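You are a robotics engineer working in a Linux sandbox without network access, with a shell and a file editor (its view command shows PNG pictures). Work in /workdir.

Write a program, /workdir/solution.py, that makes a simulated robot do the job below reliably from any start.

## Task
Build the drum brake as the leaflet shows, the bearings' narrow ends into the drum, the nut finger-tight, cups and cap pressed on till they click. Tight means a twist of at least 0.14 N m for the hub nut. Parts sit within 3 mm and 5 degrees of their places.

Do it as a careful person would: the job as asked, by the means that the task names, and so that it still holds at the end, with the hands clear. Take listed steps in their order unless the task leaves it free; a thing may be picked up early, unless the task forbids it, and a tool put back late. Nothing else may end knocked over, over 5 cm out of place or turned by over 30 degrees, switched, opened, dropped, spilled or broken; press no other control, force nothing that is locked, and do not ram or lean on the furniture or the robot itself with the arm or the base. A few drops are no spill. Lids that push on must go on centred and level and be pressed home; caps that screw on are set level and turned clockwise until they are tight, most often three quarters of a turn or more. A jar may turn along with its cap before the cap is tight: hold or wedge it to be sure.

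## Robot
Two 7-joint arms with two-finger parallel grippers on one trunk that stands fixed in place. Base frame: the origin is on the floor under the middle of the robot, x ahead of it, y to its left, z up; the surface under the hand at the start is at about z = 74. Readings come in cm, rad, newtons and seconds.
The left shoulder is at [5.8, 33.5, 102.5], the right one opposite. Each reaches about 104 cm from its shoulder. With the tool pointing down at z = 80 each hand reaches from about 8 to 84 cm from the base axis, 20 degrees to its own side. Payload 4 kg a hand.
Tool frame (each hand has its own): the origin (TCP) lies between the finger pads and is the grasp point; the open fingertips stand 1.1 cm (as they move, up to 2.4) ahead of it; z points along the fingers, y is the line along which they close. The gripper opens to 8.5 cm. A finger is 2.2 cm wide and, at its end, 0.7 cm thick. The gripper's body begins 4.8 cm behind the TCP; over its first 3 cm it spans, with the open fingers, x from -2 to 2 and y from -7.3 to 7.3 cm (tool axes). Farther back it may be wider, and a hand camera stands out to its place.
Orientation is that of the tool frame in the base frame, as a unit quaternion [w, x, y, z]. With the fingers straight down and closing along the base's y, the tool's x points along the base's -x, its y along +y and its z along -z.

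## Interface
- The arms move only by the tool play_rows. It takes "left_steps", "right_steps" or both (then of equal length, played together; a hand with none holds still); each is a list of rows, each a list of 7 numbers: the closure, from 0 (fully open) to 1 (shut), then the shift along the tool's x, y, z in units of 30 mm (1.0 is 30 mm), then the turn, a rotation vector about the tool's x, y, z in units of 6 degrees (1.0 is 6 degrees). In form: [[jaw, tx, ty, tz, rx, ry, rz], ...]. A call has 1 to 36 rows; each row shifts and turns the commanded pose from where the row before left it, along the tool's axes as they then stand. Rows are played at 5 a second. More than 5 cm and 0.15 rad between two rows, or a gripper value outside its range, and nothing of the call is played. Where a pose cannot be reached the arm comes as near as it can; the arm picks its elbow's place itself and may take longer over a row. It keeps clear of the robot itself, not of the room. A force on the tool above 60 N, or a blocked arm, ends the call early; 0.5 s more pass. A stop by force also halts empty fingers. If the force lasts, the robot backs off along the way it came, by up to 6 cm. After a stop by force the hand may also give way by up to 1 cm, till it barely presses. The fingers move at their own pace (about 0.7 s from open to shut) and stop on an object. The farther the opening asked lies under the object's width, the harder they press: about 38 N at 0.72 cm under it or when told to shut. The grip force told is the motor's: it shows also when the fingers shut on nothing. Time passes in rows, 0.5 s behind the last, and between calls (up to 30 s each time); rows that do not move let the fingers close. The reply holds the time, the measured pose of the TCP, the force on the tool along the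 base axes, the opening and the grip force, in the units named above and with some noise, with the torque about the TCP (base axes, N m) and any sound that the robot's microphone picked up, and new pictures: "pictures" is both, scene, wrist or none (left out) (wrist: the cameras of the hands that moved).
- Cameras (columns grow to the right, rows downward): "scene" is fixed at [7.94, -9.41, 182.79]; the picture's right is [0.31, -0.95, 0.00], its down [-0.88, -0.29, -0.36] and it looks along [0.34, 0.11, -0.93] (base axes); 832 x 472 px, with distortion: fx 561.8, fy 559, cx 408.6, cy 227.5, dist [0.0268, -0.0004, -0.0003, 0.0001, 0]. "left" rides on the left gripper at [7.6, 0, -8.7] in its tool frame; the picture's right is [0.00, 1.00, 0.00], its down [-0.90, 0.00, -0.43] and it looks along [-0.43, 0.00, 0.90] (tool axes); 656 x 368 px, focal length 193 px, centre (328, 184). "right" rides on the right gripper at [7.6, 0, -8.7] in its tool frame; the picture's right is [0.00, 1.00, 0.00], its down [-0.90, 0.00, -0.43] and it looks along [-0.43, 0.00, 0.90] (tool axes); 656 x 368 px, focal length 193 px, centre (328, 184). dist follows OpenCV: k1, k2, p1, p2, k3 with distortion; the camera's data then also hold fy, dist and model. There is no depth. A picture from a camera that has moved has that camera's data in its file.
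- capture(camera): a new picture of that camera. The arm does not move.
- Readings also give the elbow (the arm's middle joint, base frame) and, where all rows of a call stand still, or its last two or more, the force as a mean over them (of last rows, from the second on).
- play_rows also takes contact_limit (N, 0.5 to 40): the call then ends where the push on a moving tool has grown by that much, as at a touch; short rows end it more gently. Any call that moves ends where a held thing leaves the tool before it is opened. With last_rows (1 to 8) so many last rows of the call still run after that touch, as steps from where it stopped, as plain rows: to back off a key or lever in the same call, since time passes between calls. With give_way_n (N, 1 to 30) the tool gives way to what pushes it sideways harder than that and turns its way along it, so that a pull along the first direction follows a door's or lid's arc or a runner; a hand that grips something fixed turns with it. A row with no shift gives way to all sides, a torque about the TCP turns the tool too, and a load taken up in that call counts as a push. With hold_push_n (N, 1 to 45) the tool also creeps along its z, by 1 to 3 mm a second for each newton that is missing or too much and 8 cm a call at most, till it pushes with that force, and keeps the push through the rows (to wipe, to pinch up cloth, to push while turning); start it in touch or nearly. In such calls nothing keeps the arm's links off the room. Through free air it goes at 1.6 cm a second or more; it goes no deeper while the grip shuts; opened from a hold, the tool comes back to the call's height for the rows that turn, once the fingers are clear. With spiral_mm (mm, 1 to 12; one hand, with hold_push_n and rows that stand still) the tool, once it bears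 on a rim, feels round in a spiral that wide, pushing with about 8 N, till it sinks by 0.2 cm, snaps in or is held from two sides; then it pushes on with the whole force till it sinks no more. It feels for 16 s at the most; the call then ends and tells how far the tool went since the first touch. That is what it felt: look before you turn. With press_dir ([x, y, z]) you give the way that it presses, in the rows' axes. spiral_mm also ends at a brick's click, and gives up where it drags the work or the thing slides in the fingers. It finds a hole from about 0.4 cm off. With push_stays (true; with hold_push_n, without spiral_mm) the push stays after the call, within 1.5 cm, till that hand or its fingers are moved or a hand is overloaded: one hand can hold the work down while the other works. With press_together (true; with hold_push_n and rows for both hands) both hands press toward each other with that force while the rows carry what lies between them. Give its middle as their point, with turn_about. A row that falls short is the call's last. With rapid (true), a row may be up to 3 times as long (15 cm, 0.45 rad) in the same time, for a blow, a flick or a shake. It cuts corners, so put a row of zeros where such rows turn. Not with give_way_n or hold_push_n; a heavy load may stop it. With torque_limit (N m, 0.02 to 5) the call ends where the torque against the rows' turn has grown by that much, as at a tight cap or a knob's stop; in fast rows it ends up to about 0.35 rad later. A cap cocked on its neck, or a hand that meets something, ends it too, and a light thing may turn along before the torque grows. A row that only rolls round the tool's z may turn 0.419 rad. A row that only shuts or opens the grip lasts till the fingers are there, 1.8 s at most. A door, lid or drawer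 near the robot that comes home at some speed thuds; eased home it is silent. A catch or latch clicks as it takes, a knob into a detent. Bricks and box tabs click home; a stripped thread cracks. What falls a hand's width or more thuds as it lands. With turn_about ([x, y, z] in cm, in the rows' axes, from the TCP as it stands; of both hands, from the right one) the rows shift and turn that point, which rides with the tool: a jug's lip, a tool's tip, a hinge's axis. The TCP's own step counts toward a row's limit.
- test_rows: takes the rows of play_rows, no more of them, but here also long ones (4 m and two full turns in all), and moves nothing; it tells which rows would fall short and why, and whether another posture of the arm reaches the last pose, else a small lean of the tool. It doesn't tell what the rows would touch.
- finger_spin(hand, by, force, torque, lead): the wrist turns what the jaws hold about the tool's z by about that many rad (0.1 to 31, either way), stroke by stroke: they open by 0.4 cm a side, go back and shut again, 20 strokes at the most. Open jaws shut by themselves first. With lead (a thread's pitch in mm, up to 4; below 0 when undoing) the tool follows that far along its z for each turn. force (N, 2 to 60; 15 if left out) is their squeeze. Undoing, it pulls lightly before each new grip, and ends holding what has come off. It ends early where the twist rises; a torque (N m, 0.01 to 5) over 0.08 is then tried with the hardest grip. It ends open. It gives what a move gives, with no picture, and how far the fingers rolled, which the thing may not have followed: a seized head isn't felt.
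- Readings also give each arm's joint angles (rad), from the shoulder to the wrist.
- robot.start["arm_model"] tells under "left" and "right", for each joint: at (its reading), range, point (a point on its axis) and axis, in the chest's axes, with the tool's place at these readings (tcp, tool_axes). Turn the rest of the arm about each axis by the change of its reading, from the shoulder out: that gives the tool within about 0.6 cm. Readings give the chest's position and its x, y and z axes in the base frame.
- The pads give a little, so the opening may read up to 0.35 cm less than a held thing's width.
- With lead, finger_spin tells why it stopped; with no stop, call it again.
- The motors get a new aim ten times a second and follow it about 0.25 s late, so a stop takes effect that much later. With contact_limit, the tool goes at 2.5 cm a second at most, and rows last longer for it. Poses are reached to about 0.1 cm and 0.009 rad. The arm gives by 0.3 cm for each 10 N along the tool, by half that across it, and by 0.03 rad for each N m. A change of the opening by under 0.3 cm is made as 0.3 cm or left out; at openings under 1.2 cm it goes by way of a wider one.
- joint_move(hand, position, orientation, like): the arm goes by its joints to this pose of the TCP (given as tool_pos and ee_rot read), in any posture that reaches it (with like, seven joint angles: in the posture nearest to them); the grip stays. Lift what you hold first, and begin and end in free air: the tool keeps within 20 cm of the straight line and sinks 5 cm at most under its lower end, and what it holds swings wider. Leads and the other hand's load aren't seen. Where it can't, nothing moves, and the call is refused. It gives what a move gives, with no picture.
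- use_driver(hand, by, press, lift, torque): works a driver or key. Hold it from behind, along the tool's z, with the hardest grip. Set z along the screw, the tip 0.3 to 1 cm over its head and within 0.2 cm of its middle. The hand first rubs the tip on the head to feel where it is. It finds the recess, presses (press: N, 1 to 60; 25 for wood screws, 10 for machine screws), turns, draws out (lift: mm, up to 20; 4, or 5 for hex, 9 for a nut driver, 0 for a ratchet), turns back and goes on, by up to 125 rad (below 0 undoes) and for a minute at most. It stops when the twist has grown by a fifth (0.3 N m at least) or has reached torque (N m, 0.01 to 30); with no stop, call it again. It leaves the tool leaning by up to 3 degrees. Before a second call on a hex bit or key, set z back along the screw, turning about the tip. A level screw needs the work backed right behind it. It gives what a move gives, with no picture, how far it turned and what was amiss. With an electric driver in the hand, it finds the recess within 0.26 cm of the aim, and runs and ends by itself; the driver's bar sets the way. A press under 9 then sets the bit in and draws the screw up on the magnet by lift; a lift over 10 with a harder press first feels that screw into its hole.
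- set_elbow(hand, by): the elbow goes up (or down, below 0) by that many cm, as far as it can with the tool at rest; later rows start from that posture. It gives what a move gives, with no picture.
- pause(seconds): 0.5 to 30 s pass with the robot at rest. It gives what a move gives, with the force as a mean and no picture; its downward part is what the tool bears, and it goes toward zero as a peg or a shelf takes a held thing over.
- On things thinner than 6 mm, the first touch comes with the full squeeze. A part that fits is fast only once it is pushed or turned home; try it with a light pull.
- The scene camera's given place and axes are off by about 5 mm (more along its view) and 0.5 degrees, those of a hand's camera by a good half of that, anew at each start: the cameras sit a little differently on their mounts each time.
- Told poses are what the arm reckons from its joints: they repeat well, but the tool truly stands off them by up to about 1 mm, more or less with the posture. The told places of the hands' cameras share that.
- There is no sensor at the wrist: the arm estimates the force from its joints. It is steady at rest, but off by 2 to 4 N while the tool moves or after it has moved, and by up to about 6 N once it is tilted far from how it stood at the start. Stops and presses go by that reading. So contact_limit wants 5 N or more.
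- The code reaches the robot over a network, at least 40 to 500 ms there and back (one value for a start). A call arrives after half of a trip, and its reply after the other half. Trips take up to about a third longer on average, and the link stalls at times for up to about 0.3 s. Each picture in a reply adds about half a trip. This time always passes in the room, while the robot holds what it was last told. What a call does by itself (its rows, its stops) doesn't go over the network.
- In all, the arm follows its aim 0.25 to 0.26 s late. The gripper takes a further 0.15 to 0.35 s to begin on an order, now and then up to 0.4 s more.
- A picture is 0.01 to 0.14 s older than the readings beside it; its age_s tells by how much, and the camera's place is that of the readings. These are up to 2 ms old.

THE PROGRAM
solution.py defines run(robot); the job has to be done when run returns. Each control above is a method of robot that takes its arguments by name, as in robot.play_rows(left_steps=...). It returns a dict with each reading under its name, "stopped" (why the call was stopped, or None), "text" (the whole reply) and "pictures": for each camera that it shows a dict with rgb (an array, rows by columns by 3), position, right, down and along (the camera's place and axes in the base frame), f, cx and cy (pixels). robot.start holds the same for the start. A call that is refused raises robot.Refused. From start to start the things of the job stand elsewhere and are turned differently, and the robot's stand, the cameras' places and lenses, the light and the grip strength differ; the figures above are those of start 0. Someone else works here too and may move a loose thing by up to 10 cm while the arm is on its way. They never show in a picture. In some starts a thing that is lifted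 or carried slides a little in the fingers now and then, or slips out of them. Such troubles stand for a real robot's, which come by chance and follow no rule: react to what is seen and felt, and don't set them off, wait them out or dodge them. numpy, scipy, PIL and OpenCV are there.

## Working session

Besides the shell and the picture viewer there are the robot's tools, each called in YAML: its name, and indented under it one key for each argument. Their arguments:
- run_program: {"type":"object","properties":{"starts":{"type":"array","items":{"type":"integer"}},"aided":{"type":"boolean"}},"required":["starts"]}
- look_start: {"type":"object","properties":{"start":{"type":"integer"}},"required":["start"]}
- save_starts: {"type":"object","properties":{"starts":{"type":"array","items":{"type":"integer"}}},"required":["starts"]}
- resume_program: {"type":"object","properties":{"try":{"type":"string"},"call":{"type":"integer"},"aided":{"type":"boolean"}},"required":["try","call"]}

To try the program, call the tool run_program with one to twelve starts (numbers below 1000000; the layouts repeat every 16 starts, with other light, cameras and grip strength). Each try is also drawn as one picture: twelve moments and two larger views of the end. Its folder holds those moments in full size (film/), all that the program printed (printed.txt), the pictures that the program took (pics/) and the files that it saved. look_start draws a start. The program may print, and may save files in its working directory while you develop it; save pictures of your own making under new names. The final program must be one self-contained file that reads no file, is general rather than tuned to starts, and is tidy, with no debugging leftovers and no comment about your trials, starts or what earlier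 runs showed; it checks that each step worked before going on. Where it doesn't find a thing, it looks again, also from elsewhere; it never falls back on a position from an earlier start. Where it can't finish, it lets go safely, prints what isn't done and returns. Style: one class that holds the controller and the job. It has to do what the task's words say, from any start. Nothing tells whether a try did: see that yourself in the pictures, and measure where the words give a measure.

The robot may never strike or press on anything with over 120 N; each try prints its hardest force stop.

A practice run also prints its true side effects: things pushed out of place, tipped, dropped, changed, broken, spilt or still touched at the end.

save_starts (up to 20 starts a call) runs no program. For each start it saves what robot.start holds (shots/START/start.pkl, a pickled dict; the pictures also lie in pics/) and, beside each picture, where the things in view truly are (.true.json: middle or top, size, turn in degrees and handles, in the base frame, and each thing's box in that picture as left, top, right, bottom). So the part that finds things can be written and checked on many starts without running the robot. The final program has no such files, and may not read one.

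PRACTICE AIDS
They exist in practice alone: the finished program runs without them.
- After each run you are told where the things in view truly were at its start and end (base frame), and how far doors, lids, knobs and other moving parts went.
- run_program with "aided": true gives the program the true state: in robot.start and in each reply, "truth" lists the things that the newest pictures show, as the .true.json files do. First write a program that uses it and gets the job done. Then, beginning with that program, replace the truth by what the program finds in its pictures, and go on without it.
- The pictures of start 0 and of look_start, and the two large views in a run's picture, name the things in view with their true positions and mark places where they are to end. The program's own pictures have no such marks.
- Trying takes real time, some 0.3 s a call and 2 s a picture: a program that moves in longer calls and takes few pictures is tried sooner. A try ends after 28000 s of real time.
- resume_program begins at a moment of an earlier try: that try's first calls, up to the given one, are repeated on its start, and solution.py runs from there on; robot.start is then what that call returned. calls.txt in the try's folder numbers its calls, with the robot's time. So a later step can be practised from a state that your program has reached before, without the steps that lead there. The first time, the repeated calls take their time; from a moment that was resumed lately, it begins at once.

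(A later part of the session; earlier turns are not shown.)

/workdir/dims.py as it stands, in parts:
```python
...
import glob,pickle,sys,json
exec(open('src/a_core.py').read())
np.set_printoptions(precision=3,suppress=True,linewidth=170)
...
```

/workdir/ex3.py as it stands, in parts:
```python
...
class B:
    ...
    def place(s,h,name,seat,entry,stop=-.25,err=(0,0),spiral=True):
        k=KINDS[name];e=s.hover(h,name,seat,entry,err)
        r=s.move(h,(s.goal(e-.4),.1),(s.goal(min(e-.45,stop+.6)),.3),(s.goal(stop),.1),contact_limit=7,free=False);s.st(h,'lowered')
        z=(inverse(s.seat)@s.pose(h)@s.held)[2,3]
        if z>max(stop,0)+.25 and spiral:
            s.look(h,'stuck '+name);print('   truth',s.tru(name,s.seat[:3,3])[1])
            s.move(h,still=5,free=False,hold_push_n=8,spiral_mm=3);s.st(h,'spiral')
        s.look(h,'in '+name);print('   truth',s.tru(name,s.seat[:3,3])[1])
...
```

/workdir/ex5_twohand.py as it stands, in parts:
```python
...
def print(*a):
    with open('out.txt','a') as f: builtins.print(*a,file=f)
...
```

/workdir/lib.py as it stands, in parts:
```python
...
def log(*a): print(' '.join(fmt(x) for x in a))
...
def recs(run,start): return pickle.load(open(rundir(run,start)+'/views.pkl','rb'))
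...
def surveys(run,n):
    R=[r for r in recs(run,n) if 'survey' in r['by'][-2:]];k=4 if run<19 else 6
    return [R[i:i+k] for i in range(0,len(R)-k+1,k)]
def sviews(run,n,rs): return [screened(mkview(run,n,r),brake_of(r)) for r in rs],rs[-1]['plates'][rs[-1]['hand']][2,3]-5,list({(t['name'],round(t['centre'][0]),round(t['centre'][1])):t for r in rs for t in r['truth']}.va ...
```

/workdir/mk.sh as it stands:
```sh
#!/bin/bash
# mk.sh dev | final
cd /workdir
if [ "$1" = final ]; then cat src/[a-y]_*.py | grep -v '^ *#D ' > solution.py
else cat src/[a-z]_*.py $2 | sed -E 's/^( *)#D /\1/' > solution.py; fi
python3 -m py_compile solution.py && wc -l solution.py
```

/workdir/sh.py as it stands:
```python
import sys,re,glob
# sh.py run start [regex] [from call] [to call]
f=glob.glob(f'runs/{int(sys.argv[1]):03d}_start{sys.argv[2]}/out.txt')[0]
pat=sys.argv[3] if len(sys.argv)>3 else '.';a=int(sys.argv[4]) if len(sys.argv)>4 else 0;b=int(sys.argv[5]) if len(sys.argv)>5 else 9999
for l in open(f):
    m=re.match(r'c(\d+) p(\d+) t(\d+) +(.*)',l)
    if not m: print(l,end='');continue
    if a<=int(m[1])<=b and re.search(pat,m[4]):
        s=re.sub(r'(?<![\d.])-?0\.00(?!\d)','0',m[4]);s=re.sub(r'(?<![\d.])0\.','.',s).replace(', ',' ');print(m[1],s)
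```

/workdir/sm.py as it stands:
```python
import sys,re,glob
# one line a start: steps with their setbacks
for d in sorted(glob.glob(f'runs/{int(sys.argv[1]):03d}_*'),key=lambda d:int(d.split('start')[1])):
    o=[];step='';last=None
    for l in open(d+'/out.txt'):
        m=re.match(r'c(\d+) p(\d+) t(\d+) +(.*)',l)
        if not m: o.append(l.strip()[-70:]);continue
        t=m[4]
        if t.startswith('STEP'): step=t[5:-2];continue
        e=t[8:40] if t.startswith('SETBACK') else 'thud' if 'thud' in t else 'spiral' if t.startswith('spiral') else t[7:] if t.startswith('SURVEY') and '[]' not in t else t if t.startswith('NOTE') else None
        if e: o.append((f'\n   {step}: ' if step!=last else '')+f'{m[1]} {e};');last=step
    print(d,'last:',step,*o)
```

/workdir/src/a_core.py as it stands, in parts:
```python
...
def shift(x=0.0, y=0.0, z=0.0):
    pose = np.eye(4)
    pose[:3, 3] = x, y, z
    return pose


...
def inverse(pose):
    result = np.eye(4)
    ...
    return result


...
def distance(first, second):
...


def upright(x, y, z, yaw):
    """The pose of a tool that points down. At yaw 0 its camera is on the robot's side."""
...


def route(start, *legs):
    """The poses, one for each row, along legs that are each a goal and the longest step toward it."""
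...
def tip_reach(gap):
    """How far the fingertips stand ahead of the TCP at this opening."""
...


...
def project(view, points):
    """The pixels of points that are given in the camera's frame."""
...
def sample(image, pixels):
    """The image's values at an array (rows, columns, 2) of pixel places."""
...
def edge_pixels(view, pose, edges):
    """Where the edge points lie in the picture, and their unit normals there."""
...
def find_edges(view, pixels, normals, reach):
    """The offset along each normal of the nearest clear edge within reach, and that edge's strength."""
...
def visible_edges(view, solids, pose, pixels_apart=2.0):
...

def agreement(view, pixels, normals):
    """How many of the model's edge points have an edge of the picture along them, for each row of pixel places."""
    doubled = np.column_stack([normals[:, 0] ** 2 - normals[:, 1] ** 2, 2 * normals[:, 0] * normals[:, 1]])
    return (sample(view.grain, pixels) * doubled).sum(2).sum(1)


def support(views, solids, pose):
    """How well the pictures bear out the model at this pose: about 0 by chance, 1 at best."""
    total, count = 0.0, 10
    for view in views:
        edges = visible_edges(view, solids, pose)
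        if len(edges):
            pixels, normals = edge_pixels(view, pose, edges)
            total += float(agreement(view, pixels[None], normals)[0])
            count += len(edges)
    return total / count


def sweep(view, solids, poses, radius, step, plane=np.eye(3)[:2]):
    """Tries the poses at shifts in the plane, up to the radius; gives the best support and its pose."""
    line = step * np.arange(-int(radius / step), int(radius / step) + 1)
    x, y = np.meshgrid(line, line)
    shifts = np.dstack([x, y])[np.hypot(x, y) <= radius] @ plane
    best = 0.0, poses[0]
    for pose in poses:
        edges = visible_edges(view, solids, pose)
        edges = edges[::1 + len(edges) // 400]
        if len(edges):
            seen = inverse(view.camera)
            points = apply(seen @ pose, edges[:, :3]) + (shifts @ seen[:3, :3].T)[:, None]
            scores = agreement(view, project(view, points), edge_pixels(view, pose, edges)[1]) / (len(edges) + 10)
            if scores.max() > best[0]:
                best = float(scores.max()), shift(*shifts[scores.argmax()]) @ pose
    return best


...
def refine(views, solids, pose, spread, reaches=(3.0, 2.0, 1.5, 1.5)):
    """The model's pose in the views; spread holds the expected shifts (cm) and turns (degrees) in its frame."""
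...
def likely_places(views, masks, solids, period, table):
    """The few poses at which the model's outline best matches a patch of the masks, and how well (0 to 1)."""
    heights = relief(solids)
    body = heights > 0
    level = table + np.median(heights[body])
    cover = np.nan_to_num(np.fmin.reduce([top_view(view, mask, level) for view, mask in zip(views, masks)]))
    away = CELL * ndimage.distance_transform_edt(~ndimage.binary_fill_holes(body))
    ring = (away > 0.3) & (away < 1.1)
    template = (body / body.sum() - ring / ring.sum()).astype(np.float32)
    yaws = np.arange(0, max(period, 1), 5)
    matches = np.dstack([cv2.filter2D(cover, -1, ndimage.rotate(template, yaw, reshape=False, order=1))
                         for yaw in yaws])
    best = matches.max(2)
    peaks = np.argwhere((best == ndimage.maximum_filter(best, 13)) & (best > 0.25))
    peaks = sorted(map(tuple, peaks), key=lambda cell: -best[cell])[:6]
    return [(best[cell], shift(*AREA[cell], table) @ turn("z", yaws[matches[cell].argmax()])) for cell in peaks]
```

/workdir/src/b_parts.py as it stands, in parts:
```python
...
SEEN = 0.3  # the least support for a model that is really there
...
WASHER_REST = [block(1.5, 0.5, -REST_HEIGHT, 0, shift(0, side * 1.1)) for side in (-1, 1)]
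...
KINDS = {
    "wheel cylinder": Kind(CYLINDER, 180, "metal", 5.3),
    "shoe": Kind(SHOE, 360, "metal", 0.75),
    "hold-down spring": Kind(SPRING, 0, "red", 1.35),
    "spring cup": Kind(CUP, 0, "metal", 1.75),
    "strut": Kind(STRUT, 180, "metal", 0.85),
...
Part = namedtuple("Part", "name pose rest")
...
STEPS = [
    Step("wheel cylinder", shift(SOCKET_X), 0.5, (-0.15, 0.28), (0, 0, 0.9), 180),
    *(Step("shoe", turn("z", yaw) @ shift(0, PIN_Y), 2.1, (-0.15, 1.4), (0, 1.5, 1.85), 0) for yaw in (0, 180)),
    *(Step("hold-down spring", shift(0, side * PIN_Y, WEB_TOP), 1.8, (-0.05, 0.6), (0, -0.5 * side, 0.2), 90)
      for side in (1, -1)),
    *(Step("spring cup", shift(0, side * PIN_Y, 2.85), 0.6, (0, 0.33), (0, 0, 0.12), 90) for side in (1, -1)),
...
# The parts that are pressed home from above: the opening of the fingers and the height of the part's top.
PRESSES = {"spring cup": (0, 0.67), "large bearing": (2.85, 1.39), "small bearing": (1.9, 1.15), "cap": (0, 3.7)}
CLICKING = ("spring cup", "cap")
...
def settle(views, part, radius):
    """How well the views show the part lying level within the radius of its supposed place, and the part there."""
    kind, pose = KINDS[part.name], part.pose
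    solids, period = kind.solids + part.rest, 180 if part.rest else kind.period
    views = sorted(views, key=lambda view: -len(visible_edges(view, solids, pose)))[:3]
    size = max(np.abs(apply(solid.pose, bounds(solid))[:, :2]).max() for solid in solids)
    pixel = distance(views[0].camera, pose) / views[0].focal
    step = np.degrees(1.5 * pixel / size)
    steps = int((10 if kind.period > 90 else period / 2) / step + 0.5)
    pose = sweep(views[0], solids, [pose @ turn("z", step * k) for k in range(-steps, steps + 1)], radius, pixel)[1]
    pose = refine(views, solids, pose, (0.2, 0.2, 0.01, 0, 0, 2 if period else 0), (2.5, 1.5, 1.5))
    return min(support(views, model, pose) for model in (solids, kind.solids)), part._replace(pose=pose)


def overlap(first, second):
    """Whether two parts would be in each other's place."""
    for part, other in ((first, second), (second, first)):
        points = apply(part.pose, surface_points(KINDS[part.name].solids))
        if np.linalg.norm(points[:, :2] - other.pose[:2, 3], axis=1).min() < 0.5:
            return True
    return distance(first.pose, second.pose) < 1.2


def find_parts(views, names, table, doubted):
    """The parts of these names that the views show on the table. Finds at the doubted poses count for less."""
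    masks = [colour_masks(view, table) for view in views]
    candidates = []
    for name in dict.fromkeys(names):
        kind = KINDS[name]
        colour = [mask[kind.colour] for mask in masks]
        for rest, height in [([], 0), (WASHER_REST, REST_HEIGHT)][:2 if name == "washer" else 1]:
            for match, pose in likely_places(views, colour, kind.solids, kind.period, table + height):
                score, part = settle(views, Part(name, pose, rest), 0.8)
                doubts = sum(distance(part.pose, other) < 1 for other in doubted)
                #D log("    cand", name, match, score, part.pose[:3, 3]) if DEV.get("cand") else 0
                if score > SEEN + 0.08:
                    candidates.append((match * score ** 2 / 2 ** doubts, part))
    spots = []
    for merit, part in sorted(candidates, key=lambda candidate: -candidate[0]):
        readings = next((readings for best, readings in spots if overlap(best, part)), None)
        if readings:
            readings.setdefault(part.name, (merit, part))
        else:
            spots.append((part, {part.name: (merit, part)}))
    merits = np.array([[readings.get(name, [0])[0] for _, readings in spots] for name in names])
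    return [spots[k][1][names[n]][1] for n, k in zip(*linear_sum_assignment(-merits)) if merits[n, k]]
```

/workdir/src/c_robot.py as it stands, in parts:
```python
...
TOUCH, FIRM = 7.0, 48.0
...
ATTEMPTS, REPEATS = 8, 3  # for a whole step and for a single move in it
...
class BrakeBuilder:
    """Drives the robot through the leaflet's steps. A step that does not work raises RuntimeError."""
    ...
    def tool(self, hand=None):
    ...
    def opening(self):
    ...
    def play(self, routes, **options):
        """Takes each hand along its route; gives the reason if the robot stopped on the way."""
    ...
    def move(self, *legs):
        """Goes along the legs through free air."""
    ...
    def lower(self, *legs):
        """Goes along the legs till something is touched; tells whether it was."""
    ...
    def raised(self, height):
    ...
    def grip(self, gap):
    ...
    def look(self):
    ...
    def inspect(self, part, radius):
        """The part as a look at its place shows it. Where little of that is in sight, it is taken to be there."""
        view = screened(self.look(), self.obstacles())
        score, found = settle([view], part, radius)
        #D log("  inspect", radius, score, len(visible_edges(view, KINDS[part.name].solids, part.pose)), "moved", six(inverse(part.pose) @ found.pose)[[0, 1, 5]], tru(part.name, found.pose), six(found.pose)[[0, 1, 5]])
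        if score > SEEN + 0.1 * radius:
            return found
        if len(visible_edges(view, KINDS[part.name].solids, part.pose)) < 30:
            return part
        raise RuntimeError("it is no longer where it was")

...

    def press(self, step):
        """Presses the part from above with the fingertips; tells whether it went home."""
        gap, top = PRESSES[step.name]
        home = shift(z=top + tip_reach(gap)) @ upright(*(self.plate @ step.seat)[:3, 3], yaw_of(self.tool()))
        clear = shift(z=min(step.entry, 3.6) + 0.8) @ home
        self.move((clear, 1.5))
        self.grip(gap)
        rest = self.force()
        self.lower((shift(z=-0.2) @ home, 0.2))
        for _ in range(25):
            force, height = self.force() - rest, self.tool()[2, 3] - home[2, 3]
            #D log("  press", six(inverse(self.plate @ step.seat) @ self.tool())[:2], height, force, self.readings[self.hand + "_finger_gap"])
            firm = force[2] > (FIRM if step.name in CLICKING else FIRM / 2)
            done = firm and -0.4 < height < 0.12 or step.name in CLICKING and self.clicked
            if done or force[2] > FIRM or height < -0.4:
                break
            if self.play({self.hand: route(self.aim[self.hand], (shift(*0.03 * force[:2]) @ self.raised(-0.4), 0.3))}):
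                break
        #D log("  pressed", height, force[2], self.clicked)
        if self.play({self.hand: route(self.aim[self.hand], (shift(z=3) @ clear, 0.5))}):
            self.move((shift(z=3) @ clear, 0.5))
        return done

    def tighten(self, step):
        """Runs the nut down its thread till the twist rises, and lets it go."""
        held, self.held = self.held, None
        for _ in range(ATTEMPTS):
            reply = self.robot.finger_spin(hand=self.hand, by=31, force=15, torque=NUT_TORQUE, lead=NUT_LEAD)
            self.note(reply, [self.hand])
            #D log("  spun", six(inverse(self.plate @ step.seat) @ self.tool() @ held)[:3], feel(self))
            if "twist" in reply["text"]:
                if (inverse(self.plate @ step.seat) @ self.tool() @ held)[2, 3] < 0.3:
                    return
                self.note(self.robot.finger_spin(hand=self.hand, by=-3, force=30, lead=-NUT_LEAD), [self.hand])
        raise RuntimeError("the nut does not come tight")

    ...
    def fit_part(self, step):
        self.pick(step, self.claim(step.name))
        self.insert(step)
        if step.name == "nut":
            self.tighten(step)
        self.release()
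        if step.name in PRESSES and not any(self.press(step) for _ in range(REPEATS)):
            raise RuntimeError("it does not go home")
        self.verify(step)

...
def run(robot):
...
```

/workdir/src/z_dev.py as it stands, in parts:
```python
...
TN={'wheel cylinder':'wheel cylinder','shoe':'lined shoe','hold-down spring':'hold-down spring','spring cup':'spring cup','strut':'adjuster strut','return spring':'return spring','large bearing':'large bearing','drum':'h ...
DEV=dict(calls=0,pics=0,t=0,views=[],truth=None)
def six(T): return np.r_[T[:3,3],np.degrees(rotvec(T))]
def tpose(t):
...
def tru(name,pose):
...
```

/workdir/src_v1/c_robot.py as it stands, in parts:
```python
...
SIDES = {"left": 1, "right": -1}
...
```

```bash
cd /workdir && python3 - <<'E'
a=open('src/a_core.py').read()
i=a.index('def agreement');j=a.index('def sweep')
a=a[:i]+'''def agreement(view, pixels, normals):
    """How well the picture's edges run along the model's (-1 to 1), for rows of places of its edge points."""
    doubled = np.column_stack([normals[:, 0] ** 2 - normals[:, 1] ** 2, 2 * normals[:, 0] * normals[:, 1]])
    return (sample(view.grain, pixels) * doubled).sum(2)


def support(views, solids, pose, strict=False):
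    """How well the pictures bear out the model at this pose: about 0 by chance, 1 at best.

    If strict, only edges within a pixel of the model's count, which tells parts of like shape apart.
    """
    total, count = 0.0, 10
    for view in views:
        edges = visible_edges(view, solids, pose)
        if len(edges):
            pixels, normals = edge_pixels(view, pose, edges)
            scores = agreement(view, pixels[None], normals)[0]
            if strict:
                offsets, strengths = find_edges(view, pixels, normals, 2.0)
                scores *= (strengths > 0) * np.exp(-2 * offsets ** 2)
            total, count = total + scores.sum(), count + len(edges)
    return total / count


'''+a[j:]
a=a.replace('''            scores = agreement(view, project(view, points), edge_pixels(view, pose, edges)[1]) / (len(edges) + 10)
''','''            normals = edge_pixels(view, pose, edges)[1]
            scores = agreement(view, project(view, points), normals).sum(1) / (len(edges) + 10)
''')
a=a.replace("key=lambda cell: -best[cell])[:6]","key=lambda cell: -best[cell])[:10]")
open('src/a_core.py','w').write(a)
b=open('src/b_parts.py').read()
b=b.replace('''    """How well the views show the part lying level within the radius of its supposed place, and the part there."""''','''    """The part where the views best show it, lying level within the radius of its supposed place."""''')
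b=b.replace('''    views = sorted(views, key=lambda view: -len(visible_edges(view, solids, pose)))[:3]
''','')
b=b.replace('''    pose = refine(views, solids, pose, (0.2, 0.2, 0.01, 0, 0, 2 if period else 0), (2.5, 1.5, 1.5))
    return min(support(views, model, pose) for model in (solids, kind.solids)), part._replace(pose=pose)''','''    return part._replace(pose=refine(views, solids, pose, (0.2, 0.2, 0.01, 0, 0, 2 * bool(period)), (2.5, 1.5, 1.5)))''')
i=b.index('                score, part = settle(');j=b.index('    spots = []')
b=b[:i]+'''                near = sorted(views, key=lambda view: -len(visible_edges(view, kind.solids, pose)))[:3]
                part = settle(near, Part(name, pose, rest), 0.8)
                if support(near, kind.solids, part.pose) > SEEN + 0.08:
                    score = sum(support(near, kind.solids + under, part.pose, strict=True) for under in ([], rest))
                    doubts = sum(distance(part.pose, other) < 1 for other in doubted)
                    candidates.append((match * score ** 2 / 2 ** doubts, part))
    #D DEV["cand"] = candidates
'''+b[j:]
open('src/b_parts.py','w').write(b)
c=open('src/c_robot.py').read()
c=c.replace("        score, found = settle([view], part, radius)\n","        found = settle([view], part, radius)\n        score = support([view], KINDS[part.name].solids, found.pose)\n")
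open('src/c_robot.py','w').write(c)
E
cat > t5.py <<'E'
from lib import *
# t5.py -D run[,start].. : survey check; shows each true part's merit against best rival (same spot or same name)
res={}
for a in sys.argv[2:]:
  run,*ns=map(int,a.split(','))
  for n in ns or [int(d.split('start')[1]) for d in glob.glob(f'runs/{run:03d}_*')]:
    for i,rs in enumerate(surveys(run,n)[:4]):
        V,table,T=sviews(run,n,rs);names=[s.name for s in STEPS[rs[0]['built']:]]
        t0=time.time();P=find_parts(V,names,table,[])
        err=lambda p:min([distance(tpose(t),p.pose) for t in T if t['name']==TN[p.name]]+[99])
        bad=[(p.name,round(float(err(p)),1)) for p in P if err(p)>.6];miss=[m for m in set(names) if names.count(m)>sum(p.name==m for p in P)]
        if bad or miss: print(run,n,i,bad,miss,round(time.time()-t0))
        C=DEV['cand']
        for m,p in C:
            r=res.setdefault(p.name,[[],[0],[0]])
            if err(p)<.6: r[0].append(m);r[2].append(max([k for k,q in C if err(q)>.6 and overlap(p,q)]+[0])/m)
            elif not any(overlap(p,q) for k,q in C if err(q)<.6): r[1].append(m)
for k,r in res.items(): log(k,len(r[0]),'true',np.percentile(r[0],[0,10,50]),'stray',np.sort(r[1])[-3:],'rival ratio',np.sort(r[2])[-3:])
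E
(python3 t5.py -D 17,0,1,4,6 > v/o1.txt &  python3 t5.py -D 20 21 17,7,9 > v/o2.txt; wait); cat v/o1.txt v/o2.txt
```

```text
17 0 0 [] ['wheel cylinder'] 16
17 4 0 [('washer', 12.7)] [] 15
17 4 1 [] ['spring cup', 'hold-down spring'] 16
shoe 15 true [0.52 0.59 0.79] stray [0] rival ratio [0.00 0.00 0.00]
hold-down spring 16 true [0.20 0.41 0.66] stray [0] rival ratio [0.00 0.00 0.00]
spring cup 16 true [0.74 0.84 1.47] stray [0] rival ratio [0.09 0.12 0.14]
strut 11 true [0.74 0.86 1.09] stray [0] rival ratio [0.16 0.16 0.21]
return spring 11 true [0.35 0.70 1.07] stray [0] rival ratio [0.00 0.00 0.00]
large bearing 11 true [0.72 0.74 1.30] stray [0.29 0.34 0.37] rival ratio [0.42 0.46 0.49]
drum 11 true [1.02 1.12 1.35] stray [0] rival ratio [0.00 0.00 0.00]
small bearing 12 true [0.97 1.12 1.40] stray [0.75 0.83 1.04] rival ratio [0.40 0.43 0.50]
washer 13 true [0.76 0.91 1.35] stray [0.76 0.85 1.11] rival ratio [0.29 0.32 0.46]
nut 13 true [1.05 1.17 1.39] stray [0] rival ratio [0.16 0.17 0.17]
cap 13 true [0.66 0.70 1.04] stray [0] rival ratio [0.00 0.00 0.00]
wheel cylinder 5 true [0.54 0.55 0.63] stray [0] rival ratio [0.00 0.00 0.00]
21 5 1 [('washer', 40.5)] [] 16
21 5 2 [] ['washer', 'large bearing'] 15
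21 5 3 [('washer', 40.4)] ['large bearing'] 12
17 7 2 [('washer', 12.3)] [] 16
17 9 0 [('washer', 21.7)] [] 15
17 9 2 [] ['spring cup'] 15
wheel cylinder 7 true [0.29 0.29 0.37] stray [0] rival ratio [0.00 0.00 0.00]
shoe 14 true [0.36 0.54 0.70] stray [0] rival ratio [0.00 0.00 0.00]
hold-down spring 14 true [0.35 0.38 0.65] stray [0] rival ratio [0.00 0.00 0.00]
spring cup 18 true [0.81 0.89 1.54] stray [0] rival ratio [0.08 0.09 0.10]
strut 12 true [0.69 0.69 0.91] stray [0] rival ratio [0.21 0.26 0.34]
return spring 12 true [0.52 0.75 0.93] stray [0] rival ratio [0.00 0.00 0.00]
large bearing 13 true [0.59 0.70 0.91] stray [0.25 0.25 0.28] rival ratio [0.40 0.46 0.51]
drum 15 true [0.78 0.82 0.97] stray [0] rival ratio [0.00 0.00 0.00]
small bearing 15 true [0.98 1.04 1.31] stray [0.62 0.71 0.75] rival ratio [0.47 0.49 0.50]
washer 12 true [0.64 0.69 0.95] stray [0.97 1.00 1.15] rival ratio [0.41 0.44 0.64]
nut 15 true [0.49 0.62 0.81] stray [0] rival ratio [0.14 0.15 0.15]
cap 15 true [0.62 0.75 0.89] stray [0] rival ratio [0.00 0.02 0.02]
```

```bash
cd /workdir && python3 - <<'E'
b=open('src/b_parts.py').read()
b=b.replace("return distance(first.pose, second.pose) < 1.2","return np.linalg.norm((first.pose - second.pose)[:2, 3]) < 1.2")
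open('src/b_parts.py','w').write(b)
E
(python3 t5.py -D 17,4,6,8 > v/o1.txt &  python3 t5.py -D 20 21 17,9 > v/o2.txt; wait); cat v/o1.txt v/o2.txt | grep -E '^[0-9]|bearing|washer'; python3 sh.py 21 5 'press' 286 315 | cut -c1-100 | awk 'NR%2==1'; for s in 0 1 4 6 8; do python3 sh.py 17 $s . | sed -n '/STEP large/,/STEP drum/p' | grep -E 'press' | awk '{printf "%s/%s/%s ", $5,$8,$9}'; echo; done
```

```text
17 4 1 [] ['spring cup', 'hold-down spring'] 15
large bearing 5 true [0.87 0.88 1.20] stray [0] rival ratio [0.42 0.43 0.46]
small bearing 5 true [1.10 1.19 1.35] stray [0] rival ratio [0.50 0.51 0.56]
washer 6 true [0.76 0.83 1.17] stray [0] rival ratio [0.61 0.72 0.76]
21 5 1 [] ['washer'] 16
21 5 2 [] ['washer', 'large bearing'] 15
21 5 3 [] ['washer', 'large bearing'] 12
17 9 2 [] ['spring cup'] 15
large bearing 9 true [0.69 0.74 0.84] stray [0] rival ratio [0.40 0.40 0.51]
small bearing 11 true [0.98 1.07 1.31] stray [0] rival ratio [0.50 0.51 0.56]
washer 8 true [0.64 0.67 0.86] stray [0] rival ratio [0.52 0.60 0.78]
286 pressed .38 37.20 False
292 press [.02 -.02] .40 [-2.40 -2.20 5.30] 2.92
294 press [0 -.07] .37 [-3.10 -3.30 16.50] 2.96
296 press [-.02 -.22] .30 [-1.60 -4.10 26.90] 3.00
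298 pressed .30 33.40 False
304 press [.14 -.04] .39 [-1.40 .70 5.70] 2.92
306 press [.12 0] .36 [-3.10 -1.40 17.50] 2.96
308 press [.11 -.21] .29 [-3.30 -6.00 27.50] 3.08
310 press [.08 -.39] .28 [-1.30 -4.50 39.30] 2.84
312 press [.09 -.54] .21 [-3.90 -5.10 50.30] 3.20
1.41/.80]/2.84 1.41/5.80]/2.84 1.29/9.80]/2.84 1.18/13.30]/2.88 .95/16.40]/2.88 .72/18.30]/2.88 .35/18.80]/2.88 .19/21.40]/2.88 .17/28.10]/2.93 .19/34.10]/2.60 -.12/35.50]/4.20 
1.47/-.40]/2.88 1.40/4.40]/2.88 1.29/8.20]/2.92 1.14/10.80]/3.08 1.12/17.90]/2.56 1.01/21.40]/2.56 .87/25.00]/2.56 .63/26.80]/2.56 .24/27.20]/2.56 .22/33.40]/2.59 .20/37.60]/2.64 .18/42.80]/2.71 -.28/44.60]/4.37 
1.26/0]/2.79 1.26/5.40]/2.84 1.03/7.70]/2.84 .82/10.10]/2.84 .59/12.30]/2.84 .12/12.10]/2.84 .06/16.80]/2.84 .04/23.10]/2.88 .03/28.40]/2.97 
1.28/3.70]/2.83 1.27/8.70]/2.89 1.05/10.70]/2.89 .84/15.10]/2.89 .70/17.80]/2.91 .26/15.80]/2.89 .02/20.20]/2.91 0/27.50]/2.96 
1.35/1.20]/2.83 1.33/4.50]/2.83 1.29/9.60]/2.83 1.28/16.00]/2.89 1.04/17.90]/2.89 1.02/23.60]/2.93 .82/26.00]/2.93 .54/28.10]/2.60 .22/28.40]/2.60 .13/31.60]/2.64 .12/37.50]/2.64 
```

```bash
cd /workdir && for s in 0 1 4 6 8; do python3 sh.py 17 $s . | sed -n '/STEP large/,/STEP drum/p' | grep -E 'RESULT|>>' | cut -c1-110; done; for s in 0 1 4 6 8; do python3 sh.py 17 $s . | sed -n '/STEP small/,/STEP washer/p' | grep -E 'press|RESULT' | awk '$2=="press"{printf "%s/%s/%s ", $5,$8,$9} $2=="RESULT"{print $13,$14,$17,$18}'; done; python3 sh.py 21 5 '>>' 270 315 | cut -c1-150; sed -n '268,277p' runs/021_start5/calls.txt | cut -c1-120; cat ex6.py | head -50
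```

```text
319 >> [stopped in row 7 (right hand): the held thing left the tool; the commanded pose is now the measured on
321 RESULT .57 [-.01 .01 .14 -.58 -.31 0] TRUE [54.0 3.0] foot 80.2 yaw -45.0 tilt 0
289 >> [stopped in row 3 (right hand): the held thing left the tool; the commanded pose is now the measured on
291 RESULT .56 [.01 -.02 .11 .80 -.23 0] TRUE [54.0 3.0] foot 80.2 yaw -45.0 tilt 0
276 RESULT .62 [.11 .05 .10 -.73 .76 0] TRUE [54.0 3.0] foot 80.2 yaw -53.0 tilt 0
251 RESULT .61 [.02 -.02 .15 .38 -.06 0] TRUE [54.0 3.0] foot 80.2 yaw -45.0 tilt 0
250 >> [stopped in row 6 (right hand): the held thing left the tool; the commanded pose is now the measured on
252 RESULT .62 [-.02 .01 .14 1.03 -.78 0] TRUE [54.0 3.0] foot 80.2 yaw -15.0 tilt 1
3.38/1.30]/1.91 3.37/6.60]/1.91 3.33/11.40]/1.91 3.12/12.30]/1.91 2.74/13.10]/1.91 2.30/13.50]/1.91 1.91/13.70]/1.91 1.52/13.40]/1.91 1.12/12.50]/1.91 .78/12.30]/1.91 .37/13.00]/1.91 .16/16.50]/1.91 .16/22.30]/1.91 .15/28.10]/1.96 .14/33.60]/2.00 .16/39.60]/1.72 .15/44.50]/1.76 .15/51.10]/1.76 .15/2.20]/2.00 .15/7.20]/2.00 .15/14.40]/1.61 .16/16.50]/1.91 .16/21.80]/1.91 .15/27.40]/1.96 .15/32.80]/1.96 .15/38.00]/2.00 .17/45.10]/1.67 .17/50.40]/1.67 .18/1.90]/1.91 .17/7.10]/1.91 .17/12.30]/1.91 .17/18.20]/1.91 .17/23.20]/1.91 .17/28.30]/1.96 .16/34.30]/1.96 .17/38.30]/1.67 .18/43.40]/1.67 .18/49.10]/1.67 foot 84.6 tilt 0
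3.31/.20]/1.88 3.31/5.10]/1.88 3.30/11.00]/1.92 3.29/16.40]/1.92 3.24/19.70]/1.96 2.99/22.70]/1.96 2.68/23.90]/1.92 2.30/25.50]/1.96 1.83/25.10]/1.96 1.47/25.10]/1.96 1.09/25.10]/1.96 .66/24.80]/1.92 .22/25.40]/1.92 .09/28.50]/1.96 foot 84.5 tilt 1
3.28/1.60]/1.91 3.26/6.80]/1.91 3.25/11.30]/1.91 3.06/14.40]/1.91 2.62/13.90]/1.91 2.22/14.80]/1.91 1.81/15.10]/1.91 1.41/14.00]/1.91 1.01/13.50]/1.91 .64/14.20]/1.91 .30/15.00]/1.91 .07/16.80]/1.91 .07/22.90]/1.91 .06/28.70]/1.96 foot 84.6 tilt 0
3.28/-.70]/1.87 3.27/4.40]/1.87 3.27/10.50]/1.92 3.22/16.10]/1.95 3.17/20.50]/1.95 2.97/22.40]/1.95 2.49/23.80]/1.95 2.11/22.70]/1.95 1.74/22.10]/1.92 1.32/21.90]/1.95 .94/22.40]/1.95 .52/23.50]/1.95 .16/22.60]/1.95 .02/25.20]/1.95 foot 84.6 tilt 0
3.30/2.30]/1.96 3.30/7.50]/1.96 3.28/13.10]/1.96 3.19/16.00]/1.96 2.92/18.20]/1.96 2.58/18.40]/1.96 2.11/19.00]/1.96 1.74/17.80]/1.96 1.39/18.20]/1.96 .94/17.60]/1.96 .54/18.00]/1.96 .21/17.50]/1.96 .09/21.70]/1.96 .08/27.20]/1.99 foot 84.6 tilt 0
286 >> [stopped in row 2 (right hand): the held thing left the tool; the commanded pose is now the measured one]
298 >> [stopped in row 2 (right hand): the held thing left the tool; the commanded pose is now the measured one]
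313 >> [stopped in row 4 (right hand): the held thing left the tool; the commanded pose is now the measured one]
268 489.2 s play_rows
269 497.1 s play_rows
270 498.3 s play_rows
271 499.1 s play_rows
272 500.7 s play_rows
273 501.5 s play_rows
274 502.9 s play_rows
275 503.7 s play_rows
276 508.2 s play_rows
277 509.2 s play_rows

def build(s):
    s.hand='left';s.use('right');s.calibrate(shift(54,3,79));s.plates['left']=s.plate
    yaw=0
    for rep in range(5):
      for tips,ask in((.08,3.5),(-.05,3.5),(.08,4.1),(-.05,4.1)):
        s.gap['right']=6;s.play({'right':route(s.aim['right'],(s.raised(3),3),(upright(38,-24,86,0),4))});s.look()
        P=tpose([t for t in DEV['truth'] if t['name']=='large bearing'][0]);P[2,3]=s.plate[2,3]-5
        yaw-=3.3
        G=lambda:upright(*P[:2,3],P[2,3]+tips+tip_reach(4.5),yaw)
        s.move((shift(z=3)@G(),3),(G(),.6));f0=s.push();z0=s.tool()[2,3]-G()[2,3];g=[s.grip(ask)];f=s.push()-f0;gf=s.readings['right_grip_force'];z=s.tool()[2,3]-G()[2,3]
        s.play({'right':route(s.aim['right'],(shift(z=1)@G(),.3))});g.append(s.readings['right_finger_gap'])
        s.play({'right':route(s.aim['right'],(shift(0,0,3)@G(),2.1),(shift(z=1)@G(),.2))});g.append(s.readings['right_finger_gap'])
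        log('LB',tips,ask,'Fz',f,'dz',z0,z,'gf',gf,s.readings['right_grip_force'],g)
        s.play({'right':route(s.aim['right'],(shift(z=.3+2*(4.5-g[-1]))@G(),.3))});s.grip(6)
BrakeBuilder.build=build
```

```bash
cd /workdir && python3 - <<'E'
c=open('src/c_robot.py').read()
i=c.index('    def press(');j=c.index('    def tighten')
c=c[:i]+'''    def press(self, step, yaw):
        """Presses the part from above with the fingertips; tells whether it went home."""
        gap, top = PRESSES[step.name]
        home = shift(z=top + tip_reach(gap)) @ upright(*(self.plate @ step.seat)[:3, 3], yaw)
        clear = shift(z=min(step.entry, 3.6) + 0.8) @ home
        self.move((clear, 1.5))
        self.grip(gap)
        rest = self.force()
        self.lower((shift(z=-0.2) @ home, 0.2))
        heights = [np.inf, np.inf]
        for _ in range(25):
            force, height = self.force() - rest, self.tool()[2, 3] - home[2, 3]
            #D log("  press", six(inverse(self.plate @ step.seat) @ self.tool())[:2], height, force, self.opening())
            solid = -0.4 < height < 0.25 and heights[-2] - height < 0.1
            done = self.clicked or solid and force[2] > FIRM if step.name in CLICKING else solid
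            heights.append(height)
            onward = route(self.aim[self.hand], (shift(*0.03 * force[:2]) @ self.raised(-0.4), 0.3))
            if done or force[2] > FIRM or height < -0.4 or self.play({self.hand: onward}):
                break
        #D log("  pressed" if done else "NOTE unpressed", height, force[2], self.clicked)
        if self.play({self.hand: route(self.aim[self.hand], (shift(z=3) @ clear, 0.5))}):
            self.move((shift(z=3) @ clear, 0.5))
        return done

'''+c[j:]
c=c.replace('''        if step.name in PRESSES and not any(self.press(step) for _ in range(REPEATS)):
''','''        yaws = SIDES[self.hand] * (step.yaw + np.array([0, 90, 45, 135]))
        if step.name in PRESSES and not any(self.press(step, yaw) for yaw in yaws):
''')
open('src/c_robot.py','w').write(c)
E
cat > rs.py <<'E'
from lib import *
# rs.py RUN START CALL HAND < body : builds a dev solution that resumes with the recorded state and runs body(s)
run,n,call=map(int,sys.argv[1:4]);r=[q for q in recs(run,n) if q['call']<=call][-1]
st={k:r[k] for k in('plates','mount','built','held','loose')}
open('v/resume.py','w').write(f'''
ST=pickle.loads({pickle.dumps(st)!r})
_init=BrakeBuilder.__init__
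def init(s,robot):
    class R: start=dict(robot.start,pictures={{h:dict(right=[1,0,0],down=[0,1,0],along=[0,0,1],position=[0,0,0]) for h in SIDES}})
    _init(s,R);s.robot=robot;s.plates=ST['plates'];s.mount=ST['mount'];s.built=STEPS[:ST['built']];s.hand={sys.argv[4]!r}
    s.loose=[Part(a,b,WASHER_REST if c else []) for a,b,c in ST['loose']];s.gap={{h:min(8.5,s.readings[h+'_finger_gap']) for h in SIDES}}
BrakeBuilder.__init__=init
def build(s):
    step=STEPS[len(s.built)]
'''+''.join('    '+l for l in sys.stdin)+'BrakeBuilder.build=build\n')
import os;os.system('./mk.sh dev v/resume.py')
E
python3 rs.py 21 5 288 right <<'E'
s.look();log(tru(step.name,s.plate))
for yaw in (-90,-45,-135):
    ok=s.press(step,yaw);s.look();log(ok,tru(step.name,s.plate))
    if ok: break
E
```

```text
1342 solution.py
```

resume_program:
  try: "021_start5"
  call: 288
  aided: true

```text
start 5: the program ran to its end; ended at 597 s after 40 calls; force stops 0; side effects: br rest tipped; picture: runs/022_start5/film.png
truly, at the start (base frame, cm): wheel cylinder middle [42.4, -19.0, 75.8], turned -128.0 degrees; lined shoe middle [54.2, 19.4, 75.5], turned 80.0 degrees; hold-down spring middle [38.5, 11.4, 74.5], turned -108.0 degrees; lined shoe middle [68.4, 31.7, 75.5], turned 67.0 degrees; hold-down spring middle [43.6, -2.2, 74.5], turned -71.0 degrees; adjuster strut middle [34.1, 31.6, 74.8], turned -70.0 degrees; return spring middle [52.0, 33.6, 74.6], turned -56.0 degrees; large bearing middle [44.4, -29.8, 74.7], turned -87.0 degrees; hub drum middle [58.9, -18.4, 77.3], turned -91.0 degrees; small bearing middle [35.2, -25.1, 74.6], turned -74.0 degrees; thrust washer middle [56.2, -44.0, 75.3], turned -118.0 degrees; spring cup middle [31.9, -0.6,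 74.4], turned -107.0 degrees; spring cup middle [38.1, 6.1, 74.4], turned -56.0 degrees; hub nut middle [45.2, -39.1, 74.6], turned -83.0 degrees; grease cap middle [54.5, -36.4, 75.9], turned -110.0 degrees
truly, at the end (base frame, cm): wheel cylinder middle [60.5, 3.0, 80.8], turned 90.0 degrees; lined shoe middle [54.0, 8.8, 80.5], turned 90.0 degrees; hold-down spring middle [54.1, -4.2, 81.3], turned -109.0 degrees; lined shoe middle [54.0, -2.9, 80.5], turned -91.0 degrees; hold-down spring middle [54.1, 10.0, 81.3], turned -170.0 degrees; adjuster strut middle [58.1, 2.9, 81.5], turned -89.0 degrees; return spring middle [50.0, 3.0, 81.3], turned -90.0 degrees; large bearing middle [54.0, 3.0, 81.2], turned -37.0 degrees; hub drum middle [58.9, -18.4, 77.3], turned -91.0 degrees; small bearing middle [35.2, -25.1, 74.6], turned -74.0 degrees; thrust washer middle [54.8, -0.1, 79.8], turned 90.0 degrees; spring cup middle [54.0, 10.0, 82.3], turned -114.0 degrees; spring cup middle [54.0, -4.0, 82.3], turned -58.0 degrees; hub nut middle [45.2, -39.1, 74.6], turned -83.0 degrees; grease cap middle [54.5, -36.4, 75.9], turned -110.0 degrees; washer rest middle [55.8, -0.7, 80.3], turned 107.0 degrees
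```

```bash
cd /workdir && ls runs | tail -1; python3 sh.py 22 5 | cut -c1-120
```

```text
022_start5
1 TRUE [54.0 3.0] foot 80.4 yaw -37.0 tilt 3
5 press [.07 0] .39 [-.10 -1.50 1.30] 2.92
6 press [.06 0] .38 [-.90 -1.60 6.30] 2.92
7 press [.19 .03] .38 [-1.30 -.90 9.40] 2.52
8 press [.16 .01] .33 [-1.00 -1.00 15.30] 2.92
9 press [.16 .01] .32 [-1.20 -2.60 21.00] 2.92
10 press [.21 .03] .34 [-.30 -2.90 25.20] 2.84
11 press [.26 .02] .33 [-.30 -4.20 32.90] 2.84
12 >> [stopped in row 2 (right hand): the held thing left the tool; the commanded pose is now the measured one]
12 NOTE unpressed .33 32.90 False
14 False TRUE [54.0 3.0] foot 80.3 yaw -37.0 tilt 4
18 press [.06 -.02] .34 [.80 -1.00 .90] 2.88
19 press [.07 0] .33 [-.10 -1.70 5.60] 2.92
20 press [.08 .01] .32 [-1.70 -1.40 11.50] 2.96
21 press [.13 .06] .32 [-1.90 -1.30 17.10] 2.96
22 press [.12 .06] .31 [-2.40 -1.50 22.80] 2.96
23 press [.09 .04] .29 [-2.60 -2.90 28.40] 3.00
24 >> [stopped in row 2 (right hand): the held thing left the tool; the commanded pose is now the measured one]
24 NOTE unpressed .29 28.40 False
26 False TRUE [54.0 3.0] foot 80.3 yaw -37.0 tilt 4
30 press [-.02 -.02] .39 [.10 -.50 2.00] 2.92
31 press [-.02 -.01] .38 [-1.70 -1.50 8.00] 2.92
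32 press [.08 -.11] .35 [-1.80 -3.60 13.50] 3.00
33 press [.26 -.30] .25 [-.10 -3.90 15.20] 3.08
34 press [.19 -.23] .35 [-2.60 -5.10 23.50] 2.64
35 press [.22 -.26] .29 [-2.60 -2.80 26.90] 2.88
36 press [.22 -.27] .29 [-1.80 -2.80 32.20] 2.88
37 press [.23 -.27] .27 [-3.00 -3.40 39.30] 2.96
38 >> [stopped in row 1 (right hand): the held thing left the tool; the commanded pose is now the measured one]
38 NOTE unpressed .27 39.30 False
40 False TRUE [54.0 3.0] foot 80.3 yaw -37.0 tilt 4
40 END cpu .35
```

```bash
cd /workdir && sed -i 's/"large bearing": (2.85, 1.39)/"large bearing": (2.65, 1.39)/' src/b_parts.py && ./mk.sh dev; python3 - <<'E'
s=open('/workdir/sm.py').read()
s=s.replace("if e: o.append","if e and e.startswith('NOTE odd') and any(e[:22] in x for x in o[-6:]): e=None\n        if e: o.append").replace("t[8:40]","t[8:36]")
open('/workdir/sm.py','w').write(s)
E
```

```text
1327 solution.py
```

run_program:
  starts: [0,4,5,7,9,11]
  aided: true

```text
start 0: the program ran to its end; ended at 941 s after 418 calls; force stops 0; side effects: none; picture: runs/023_start0/film.png
truly, at the start (base frame, cm): wheel cylinder middle [39.5, -9.4, 75.8], turned -76.0 degrees; lined shoe middle [54.0, 18.6, 75.5], turned 86.0 degrees; hold-down spring middle [39.8, 8.1, 74.5], turned -81.0 degrees; lined shoe middle [51.7, 31.3, 75.5], turned 73.0 degrees; hold-down spring middle [34.3, 6.8, 74.5], turned -65.0 degrees; adjuster strut middle [32.0, 27.8, 74.8], turned -109.0 degrees; return spring middle [39.4, 19.0, 74.6], turned -86.0 degrees; large bearing middle [33.4, -22.0, 74.7], turned -86.0 degrees; hub drum middle [55.9, -21.2, 77.3], turned -87.0 degrees; small bearing middle [40.6, -24.5, 74.6], turned -88.0 degrees; thrust washer middle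 [41.4, -38.0, 75.3], turned -117.0 degrees; spring cup middle [43.0, -2.0, 74.4], turned -60.0 degrees; spring cup middle [39.9, -15.6, 74.4], turned -88.0 degrees; hub nut middle [34.8, -32.0, 74.6], turned -75.0 degrees; grease cap middle [52.3, -41.2, 75.9], turned -101.0 degrees; washer rest middle [41.4, -38.0, 74.6], turned -117.0 degrees
truly, at the end (base frame, cm): hub drum middle [54.1, 3.1, 82.6], turned -90.0 degrees; grease cap middle [54.1, 3.1, 87.1], turned -71.0 degrees; washer rest middle [41.4, -38.0, 74.6], turned -117.0 degrees
The brake is built.

start 4: the program ran to its end; ended at 1296 s after 483 calls; force stops 0; side effects: none; picture: runs/023_start4/film.png
truly, at the start (base frame, cm): wheel cylinder middle [37.1, -10.3, 75.8], turned -93.0 degrees; lined shoe middle [51.8, 18.6, 75.5], turned 102.0 degrees; hold-down spring middle [38.0, 2.5, 74.5], turned -75.0 degrees; lined shoe middle [59.5, 32.7, 75.5], turned 90.0 degrees; hold-down spring middle [41.0, 8.7, 74.5], turned -112.0 degrees; adjuster strut middle [34.0, 23.6, 74.8], turned -72.0 degrees; return spring middle [39.9, 26.2, 74.6], turned -98.0 degrees; large bearing middle [37.8, -20.2, 74.7], turned -104.0 degrees; hub drum middle [57.3, -16.7, 77.3], turned -77.0 degrees; small bearing middle [38.2, -27.7, 74.6], turned -117.0 degrees; thrust washer middle [45.8, -37.9, 75.3], turned -123.0 degrees; spring cup middle [39.1, -1.6, 74.4], turned -105.0 degrees; spring cup middle [33.0, -2.7, 74.4], turned -103.0 degrees; hub nut middle [45.7, -31.6, 74.6], turned -70.0 degrees; grease cap middle [64.2, -37.5, 75.9], turned -94.0 degrees; washer rest middle [45.8, -37.9, 74.6], turned -123.0 degrees
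truly, at the end (base frame, cm): hub drum middle [54.1, 3.0, 82.6], turned -90.0 degrees; grease cap middle [54.1, 3.0, 87.1], turned -65.0 degrees; washer rest middle [45.8, -37.9, 74.6], turned -123.0 degrees
The brake is built.

start 5: the program ran to its end; ended at 205 s after 103 calls; force stops 0; side effects: none; picture: runs/023_start5/film.png
truly, at the start (base frame, cm): wheel cylinder middle [42.4, -19.0, 75.8], turned -128.0 degrees; lined shoe middle [54.2, 19.4, 75.5], turned 80.0 degrees; hold-down spring middle [38.5, 11.4, 74.5], turned -108.0 degrees; lined shoe middle [68.4, 31.7, 75.5], turned 67.0 degrees; hold-down spring middle [43.6, -2.2, 74.5], turned -71.0 degrees; adjuster strut middle [34.1, 31.6, 74.8], turned -70.0 degrees; return spring middle [52.0, 33.6, 74.6], turned -56.0 degrees; large bearing middle [44.4, -29.8, 74.7], turned -87.0 degrees; hub drum middle [58.9, -18.4, 77.3], turned -91.0 degrees; small bearing middle [35.2, -25.1, 74.6], turned -74.0 degrees; thrust washer middle [56.2, -44.0, 75.3], turned -118.0 degrees; spring cup middle [31.9, -0.6, 74.4], turned -107.0 degrees; spring cup middle [38.1, 6.1, 74.4], turned -56.0 degrees; hub nut middle [45.2, -39.1, 74.6], turned -83.0 degrees; grease cap middle [54.5, -36.4, 75.9], turned -110.0 degrees
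truly, at the end (base frame, cm): wheel cylinder middle [60.5, 3.0, 80.8], turned 90.0 degrees; lined shoe middle [59.3, 18.8, 75.5], turned 79.0 degrees; hold-down spring middle [38.5, 11.4, 74.5], turned -108.0 degrees; lined shoe middle [68.4, 31.7, 75.5], turned 67.0 degrees; hold-down spring middle [43.6, -2.2, 74.5], turned -71.0 degrees; adjuster strut middle [34.1, 31.6, 74.8], turned -70.0 degrees; return spring middle [52.0, 33.6, 74.6], turned -56.0 degrees; large bearing middle [44.4, -29.8, 74.7], turned -87.0 degrees; hub drum middle [58.9, -18.4, 77.3], turned -91.0 degrees; small bearing middle [35.2, -25.1, 74.6], turned -74.0 degrees; thrust washer middle [56.2, -44.0, 75.3], turned -118.0 degrees; spring cup middle [31.9, -0.6, 74.4], turned -107.0 degrees; spring cup middle [38.1, 6.1, 74.4], turned -56.0 degrees; hub nut middle [45.2, -39.1, 74.6], turned -83.0 degrees; grease cap middle [54.5, -36.4, 75.9], turned -110.0 degrees; washer rest middle [56.2, -44.0, 74.6], turned -118.0 degrees
Stopped: the arm fell short. Not fitted: shoe, shoe, hold-down spring, hold-down spring, spring cup, spring cup, strut, return spring, large bearing, drum, small bearing, washer, nut, cap
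)
    ~~~~~~~~~~~~^^^^^^^^^^^^^^
  File "solution.py", line 1257, in attempt
    self.recover()
    ~~~~~~~~~~~~^^
  File "solution.py", line 1249, in recover
    self.move((self.aim[self.hand] @ shift(z=-4), 1.5))
    ~~~~~~~~~^^^^^^^^^^^^^^^^^^^^^^^^^^^^^^^^^^^^^^^^^^
  File "solution.py", line 771, in move
    raise RuntimeError(stopped or "the arm fell short")
RuntimeError: the arm fell short

start 7: the program ran to its end; ended at 901 s after 391 calls; force stops 0; side effects: none; picture: runs/023_start7/film.png
truly, at the start (base frame, cm): wheel cylinder middle [32.5, -12.6, 75.8], turned -122.0 degrees; lined shoe middle [56.8, 17.1, 75.5], turned 87.0 degrees; hold-down spring middle [33.6, 15.5, 74.5], turned -120.0 degrees; lined shoe middle [51.4, 28.1, 75.5], turned 80.0 degrees; hold-down spring middle [29.9, 9.7, 74.5], turned -107.0 degrees; adjuster strut middle [33.2, 31.7, 74.8], turned -63.0 degrees; return spring middle [40.6, 28.1, 74.6], turned -90.0 degrees; large bearing middle [35.1, -22.2, 74.7], turned -73.0 degrees; hub drum middle [51.5, -21.3, 77.3], turned -101.0 degrees; small bearing middle [34.1, -30.0, 74.6], turned -88.0 degrees; thrust washer middle [42.2, -39.3, 75.3], turned -113.0 degrees; spring cup middle [47.8, -7.4, 74.4], turned -106.0 degrees; spring cup middle [38.4, 0.5, 74.4], turned -127.0 degrees; hub nut middle [33.4, -39.9, 74.6], turned -85.0 degrees; grease cap middle [55.5, -39.3, 75.9], turned -85.0 degrees; washer rest middle [42.2, -39.3, 74.6], turned -113.0 degrees
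truly, at the end (base frame, cm): large bearing middle [54.0, 3.0, 80.9], turned -23.0 degrees; hub drum middle [54.0, 3.0, 82.6], turned -90.0 degrees; small bearing middle [54.0, 3.0, 85.2], turned 142.0 degrees; thrust washer middle [54.0, 3.0, 86.0], turned -107.0 degrees; grease cap middle [54.0, 3.0, 87.1], turned -55.0 degrees; washer rest middle [42.2, -39.3, 74.6], turned -113.0 degrees
The brake is built.

start 9: the program ran to its end; ended at 857 s after 375 calls; force stops 0; side effects: none; picture: runs/023_start9/film.png
truly, at the start (base frame, cm): wheel cylinder middle [40.1, -13.0, 75.8], turned -82.0 degrees; lined shoe middle [51.1, 18.5, 75.5], turned 75.0 degrees; hold-down spring middle [37.4, 11.5, 74.5], turned -79.0 degrees; lined shoe middle [55.5, 33.1, 75.5], turned 111.0 degrees; hold-down spring middle [38.9, 7.6, 74.5], turned -114.0 degrees; adjuster strut middle [43.6, 36.7, 74.8], turned -92.0 degrees; return spring middle [33.1, 21.8, 74.6], turned -71.0 degrees; large bearing middle [36.0, -20.1, 74.7], turned -82.0 degrees; hub drum middle [57.8, -23.2, 77.3], turned -87.0 degrees; small bearing middle [35.7, -29.3, 74.6], turned -87.0 degrees; thrust washer middle [55.4, -38.1, 75.3], turned -79.0 degrees; spring cup middle [29.8, 3.3, 74.4], turned -88.0 degrees; spring cup middle [40.4, 1.1, 74.4], turned -57.0 degrees; hub nut middle [40.0, -40.6, 74.6], turned -103.0 degrees; grease cap middle [67.5, -38.5, 75.9], turned -90.0 degrees
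truly, at the end (base frame, cm): large bearing middle [54.0, 3.1, 80.9], turned -32.0 degrees; hub drum middle [54.0, 3.0, 82.6], turned -90.0 degrees; small bearing middle [54.0, 3.0, 85.2], turned 133.0 degrees; hub nut middle [54.0, 3.0, 86.9], turned -89.0 degrees; grease cap middle [54.0, 3.0, 87.1], turned -60.0 degrees; washer rest middle [55.4, -38.1, 74.6], turned -79.0 degrees
The brake is built.

start 11: the program ran to its end; ended at 1612 s after 551 calls; force stops 0; side effects: none; picture: runs/023_start11/film.png
truly, at the start (base frame, cm): wheel cylinder middle [40.9, -6.1, 75.8], turned -89.0 degrees; lined shoe middle [60.8, 16.4, 75.5], turned 79.0 degrees; hold-down spring middle [40.5, 1.1, 74.5], turned -93.0 degrees; lined shoe middle [61.6, 34.0, 75.5], turned 74.0 degrees; hold-down spring middle [36.9, 8.7, 74.5], turned -75.0 degrees; adjuster strut middle [44.9, 18.6, 74.8], turned -83.0 degrees; return spring middle [33.8, 28.1, 74.6], turned -125.0 degrees; large bearing middle [33.9, -13.4, 74.7], turned -68.0 degrees; hub drum middle [52.0, -22.7, 77.3], turned -98.0 degrees; small bearing middle [37.0, -26.8, 74.6], turned -80.0 degrees; thrust washer middle [54.9, -38.1, 75.3], turned -86.0 degrees; spring cup middle [42.0, 5.8, 74.4], turned -54.0 degrees; spring cup middle [36.7, -4.1, 74.4], turned -76.0 degrees; hub nut middle [45.1, -41.0, 74.6], turned -127.0 degrees; grease cap middle [66.9, -38.7, 75.9], turned -74.0 degrees
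truly, at the end (base frame, cm): hub drum middle [54.1, 3.0, 82.6], turned -90.0 degrees; small bearing middle [54.0, 3.0, 85.2], turned 140.0 degrees; thrust washer middle [54.0, 3.0, 86.0], turned 0.0 degrees; hub nut middle [54.0, 3.0, 87.0], turned 79.0 degrees; grease cap middle [66.9, -38.7, 75.9], turned -74.0 degrees; washer rest middle [54.9, -38.1, 74.6], turned -86.0 degrees
Stopped: the nut is not to be seen. Not fitted: nut, cap
```

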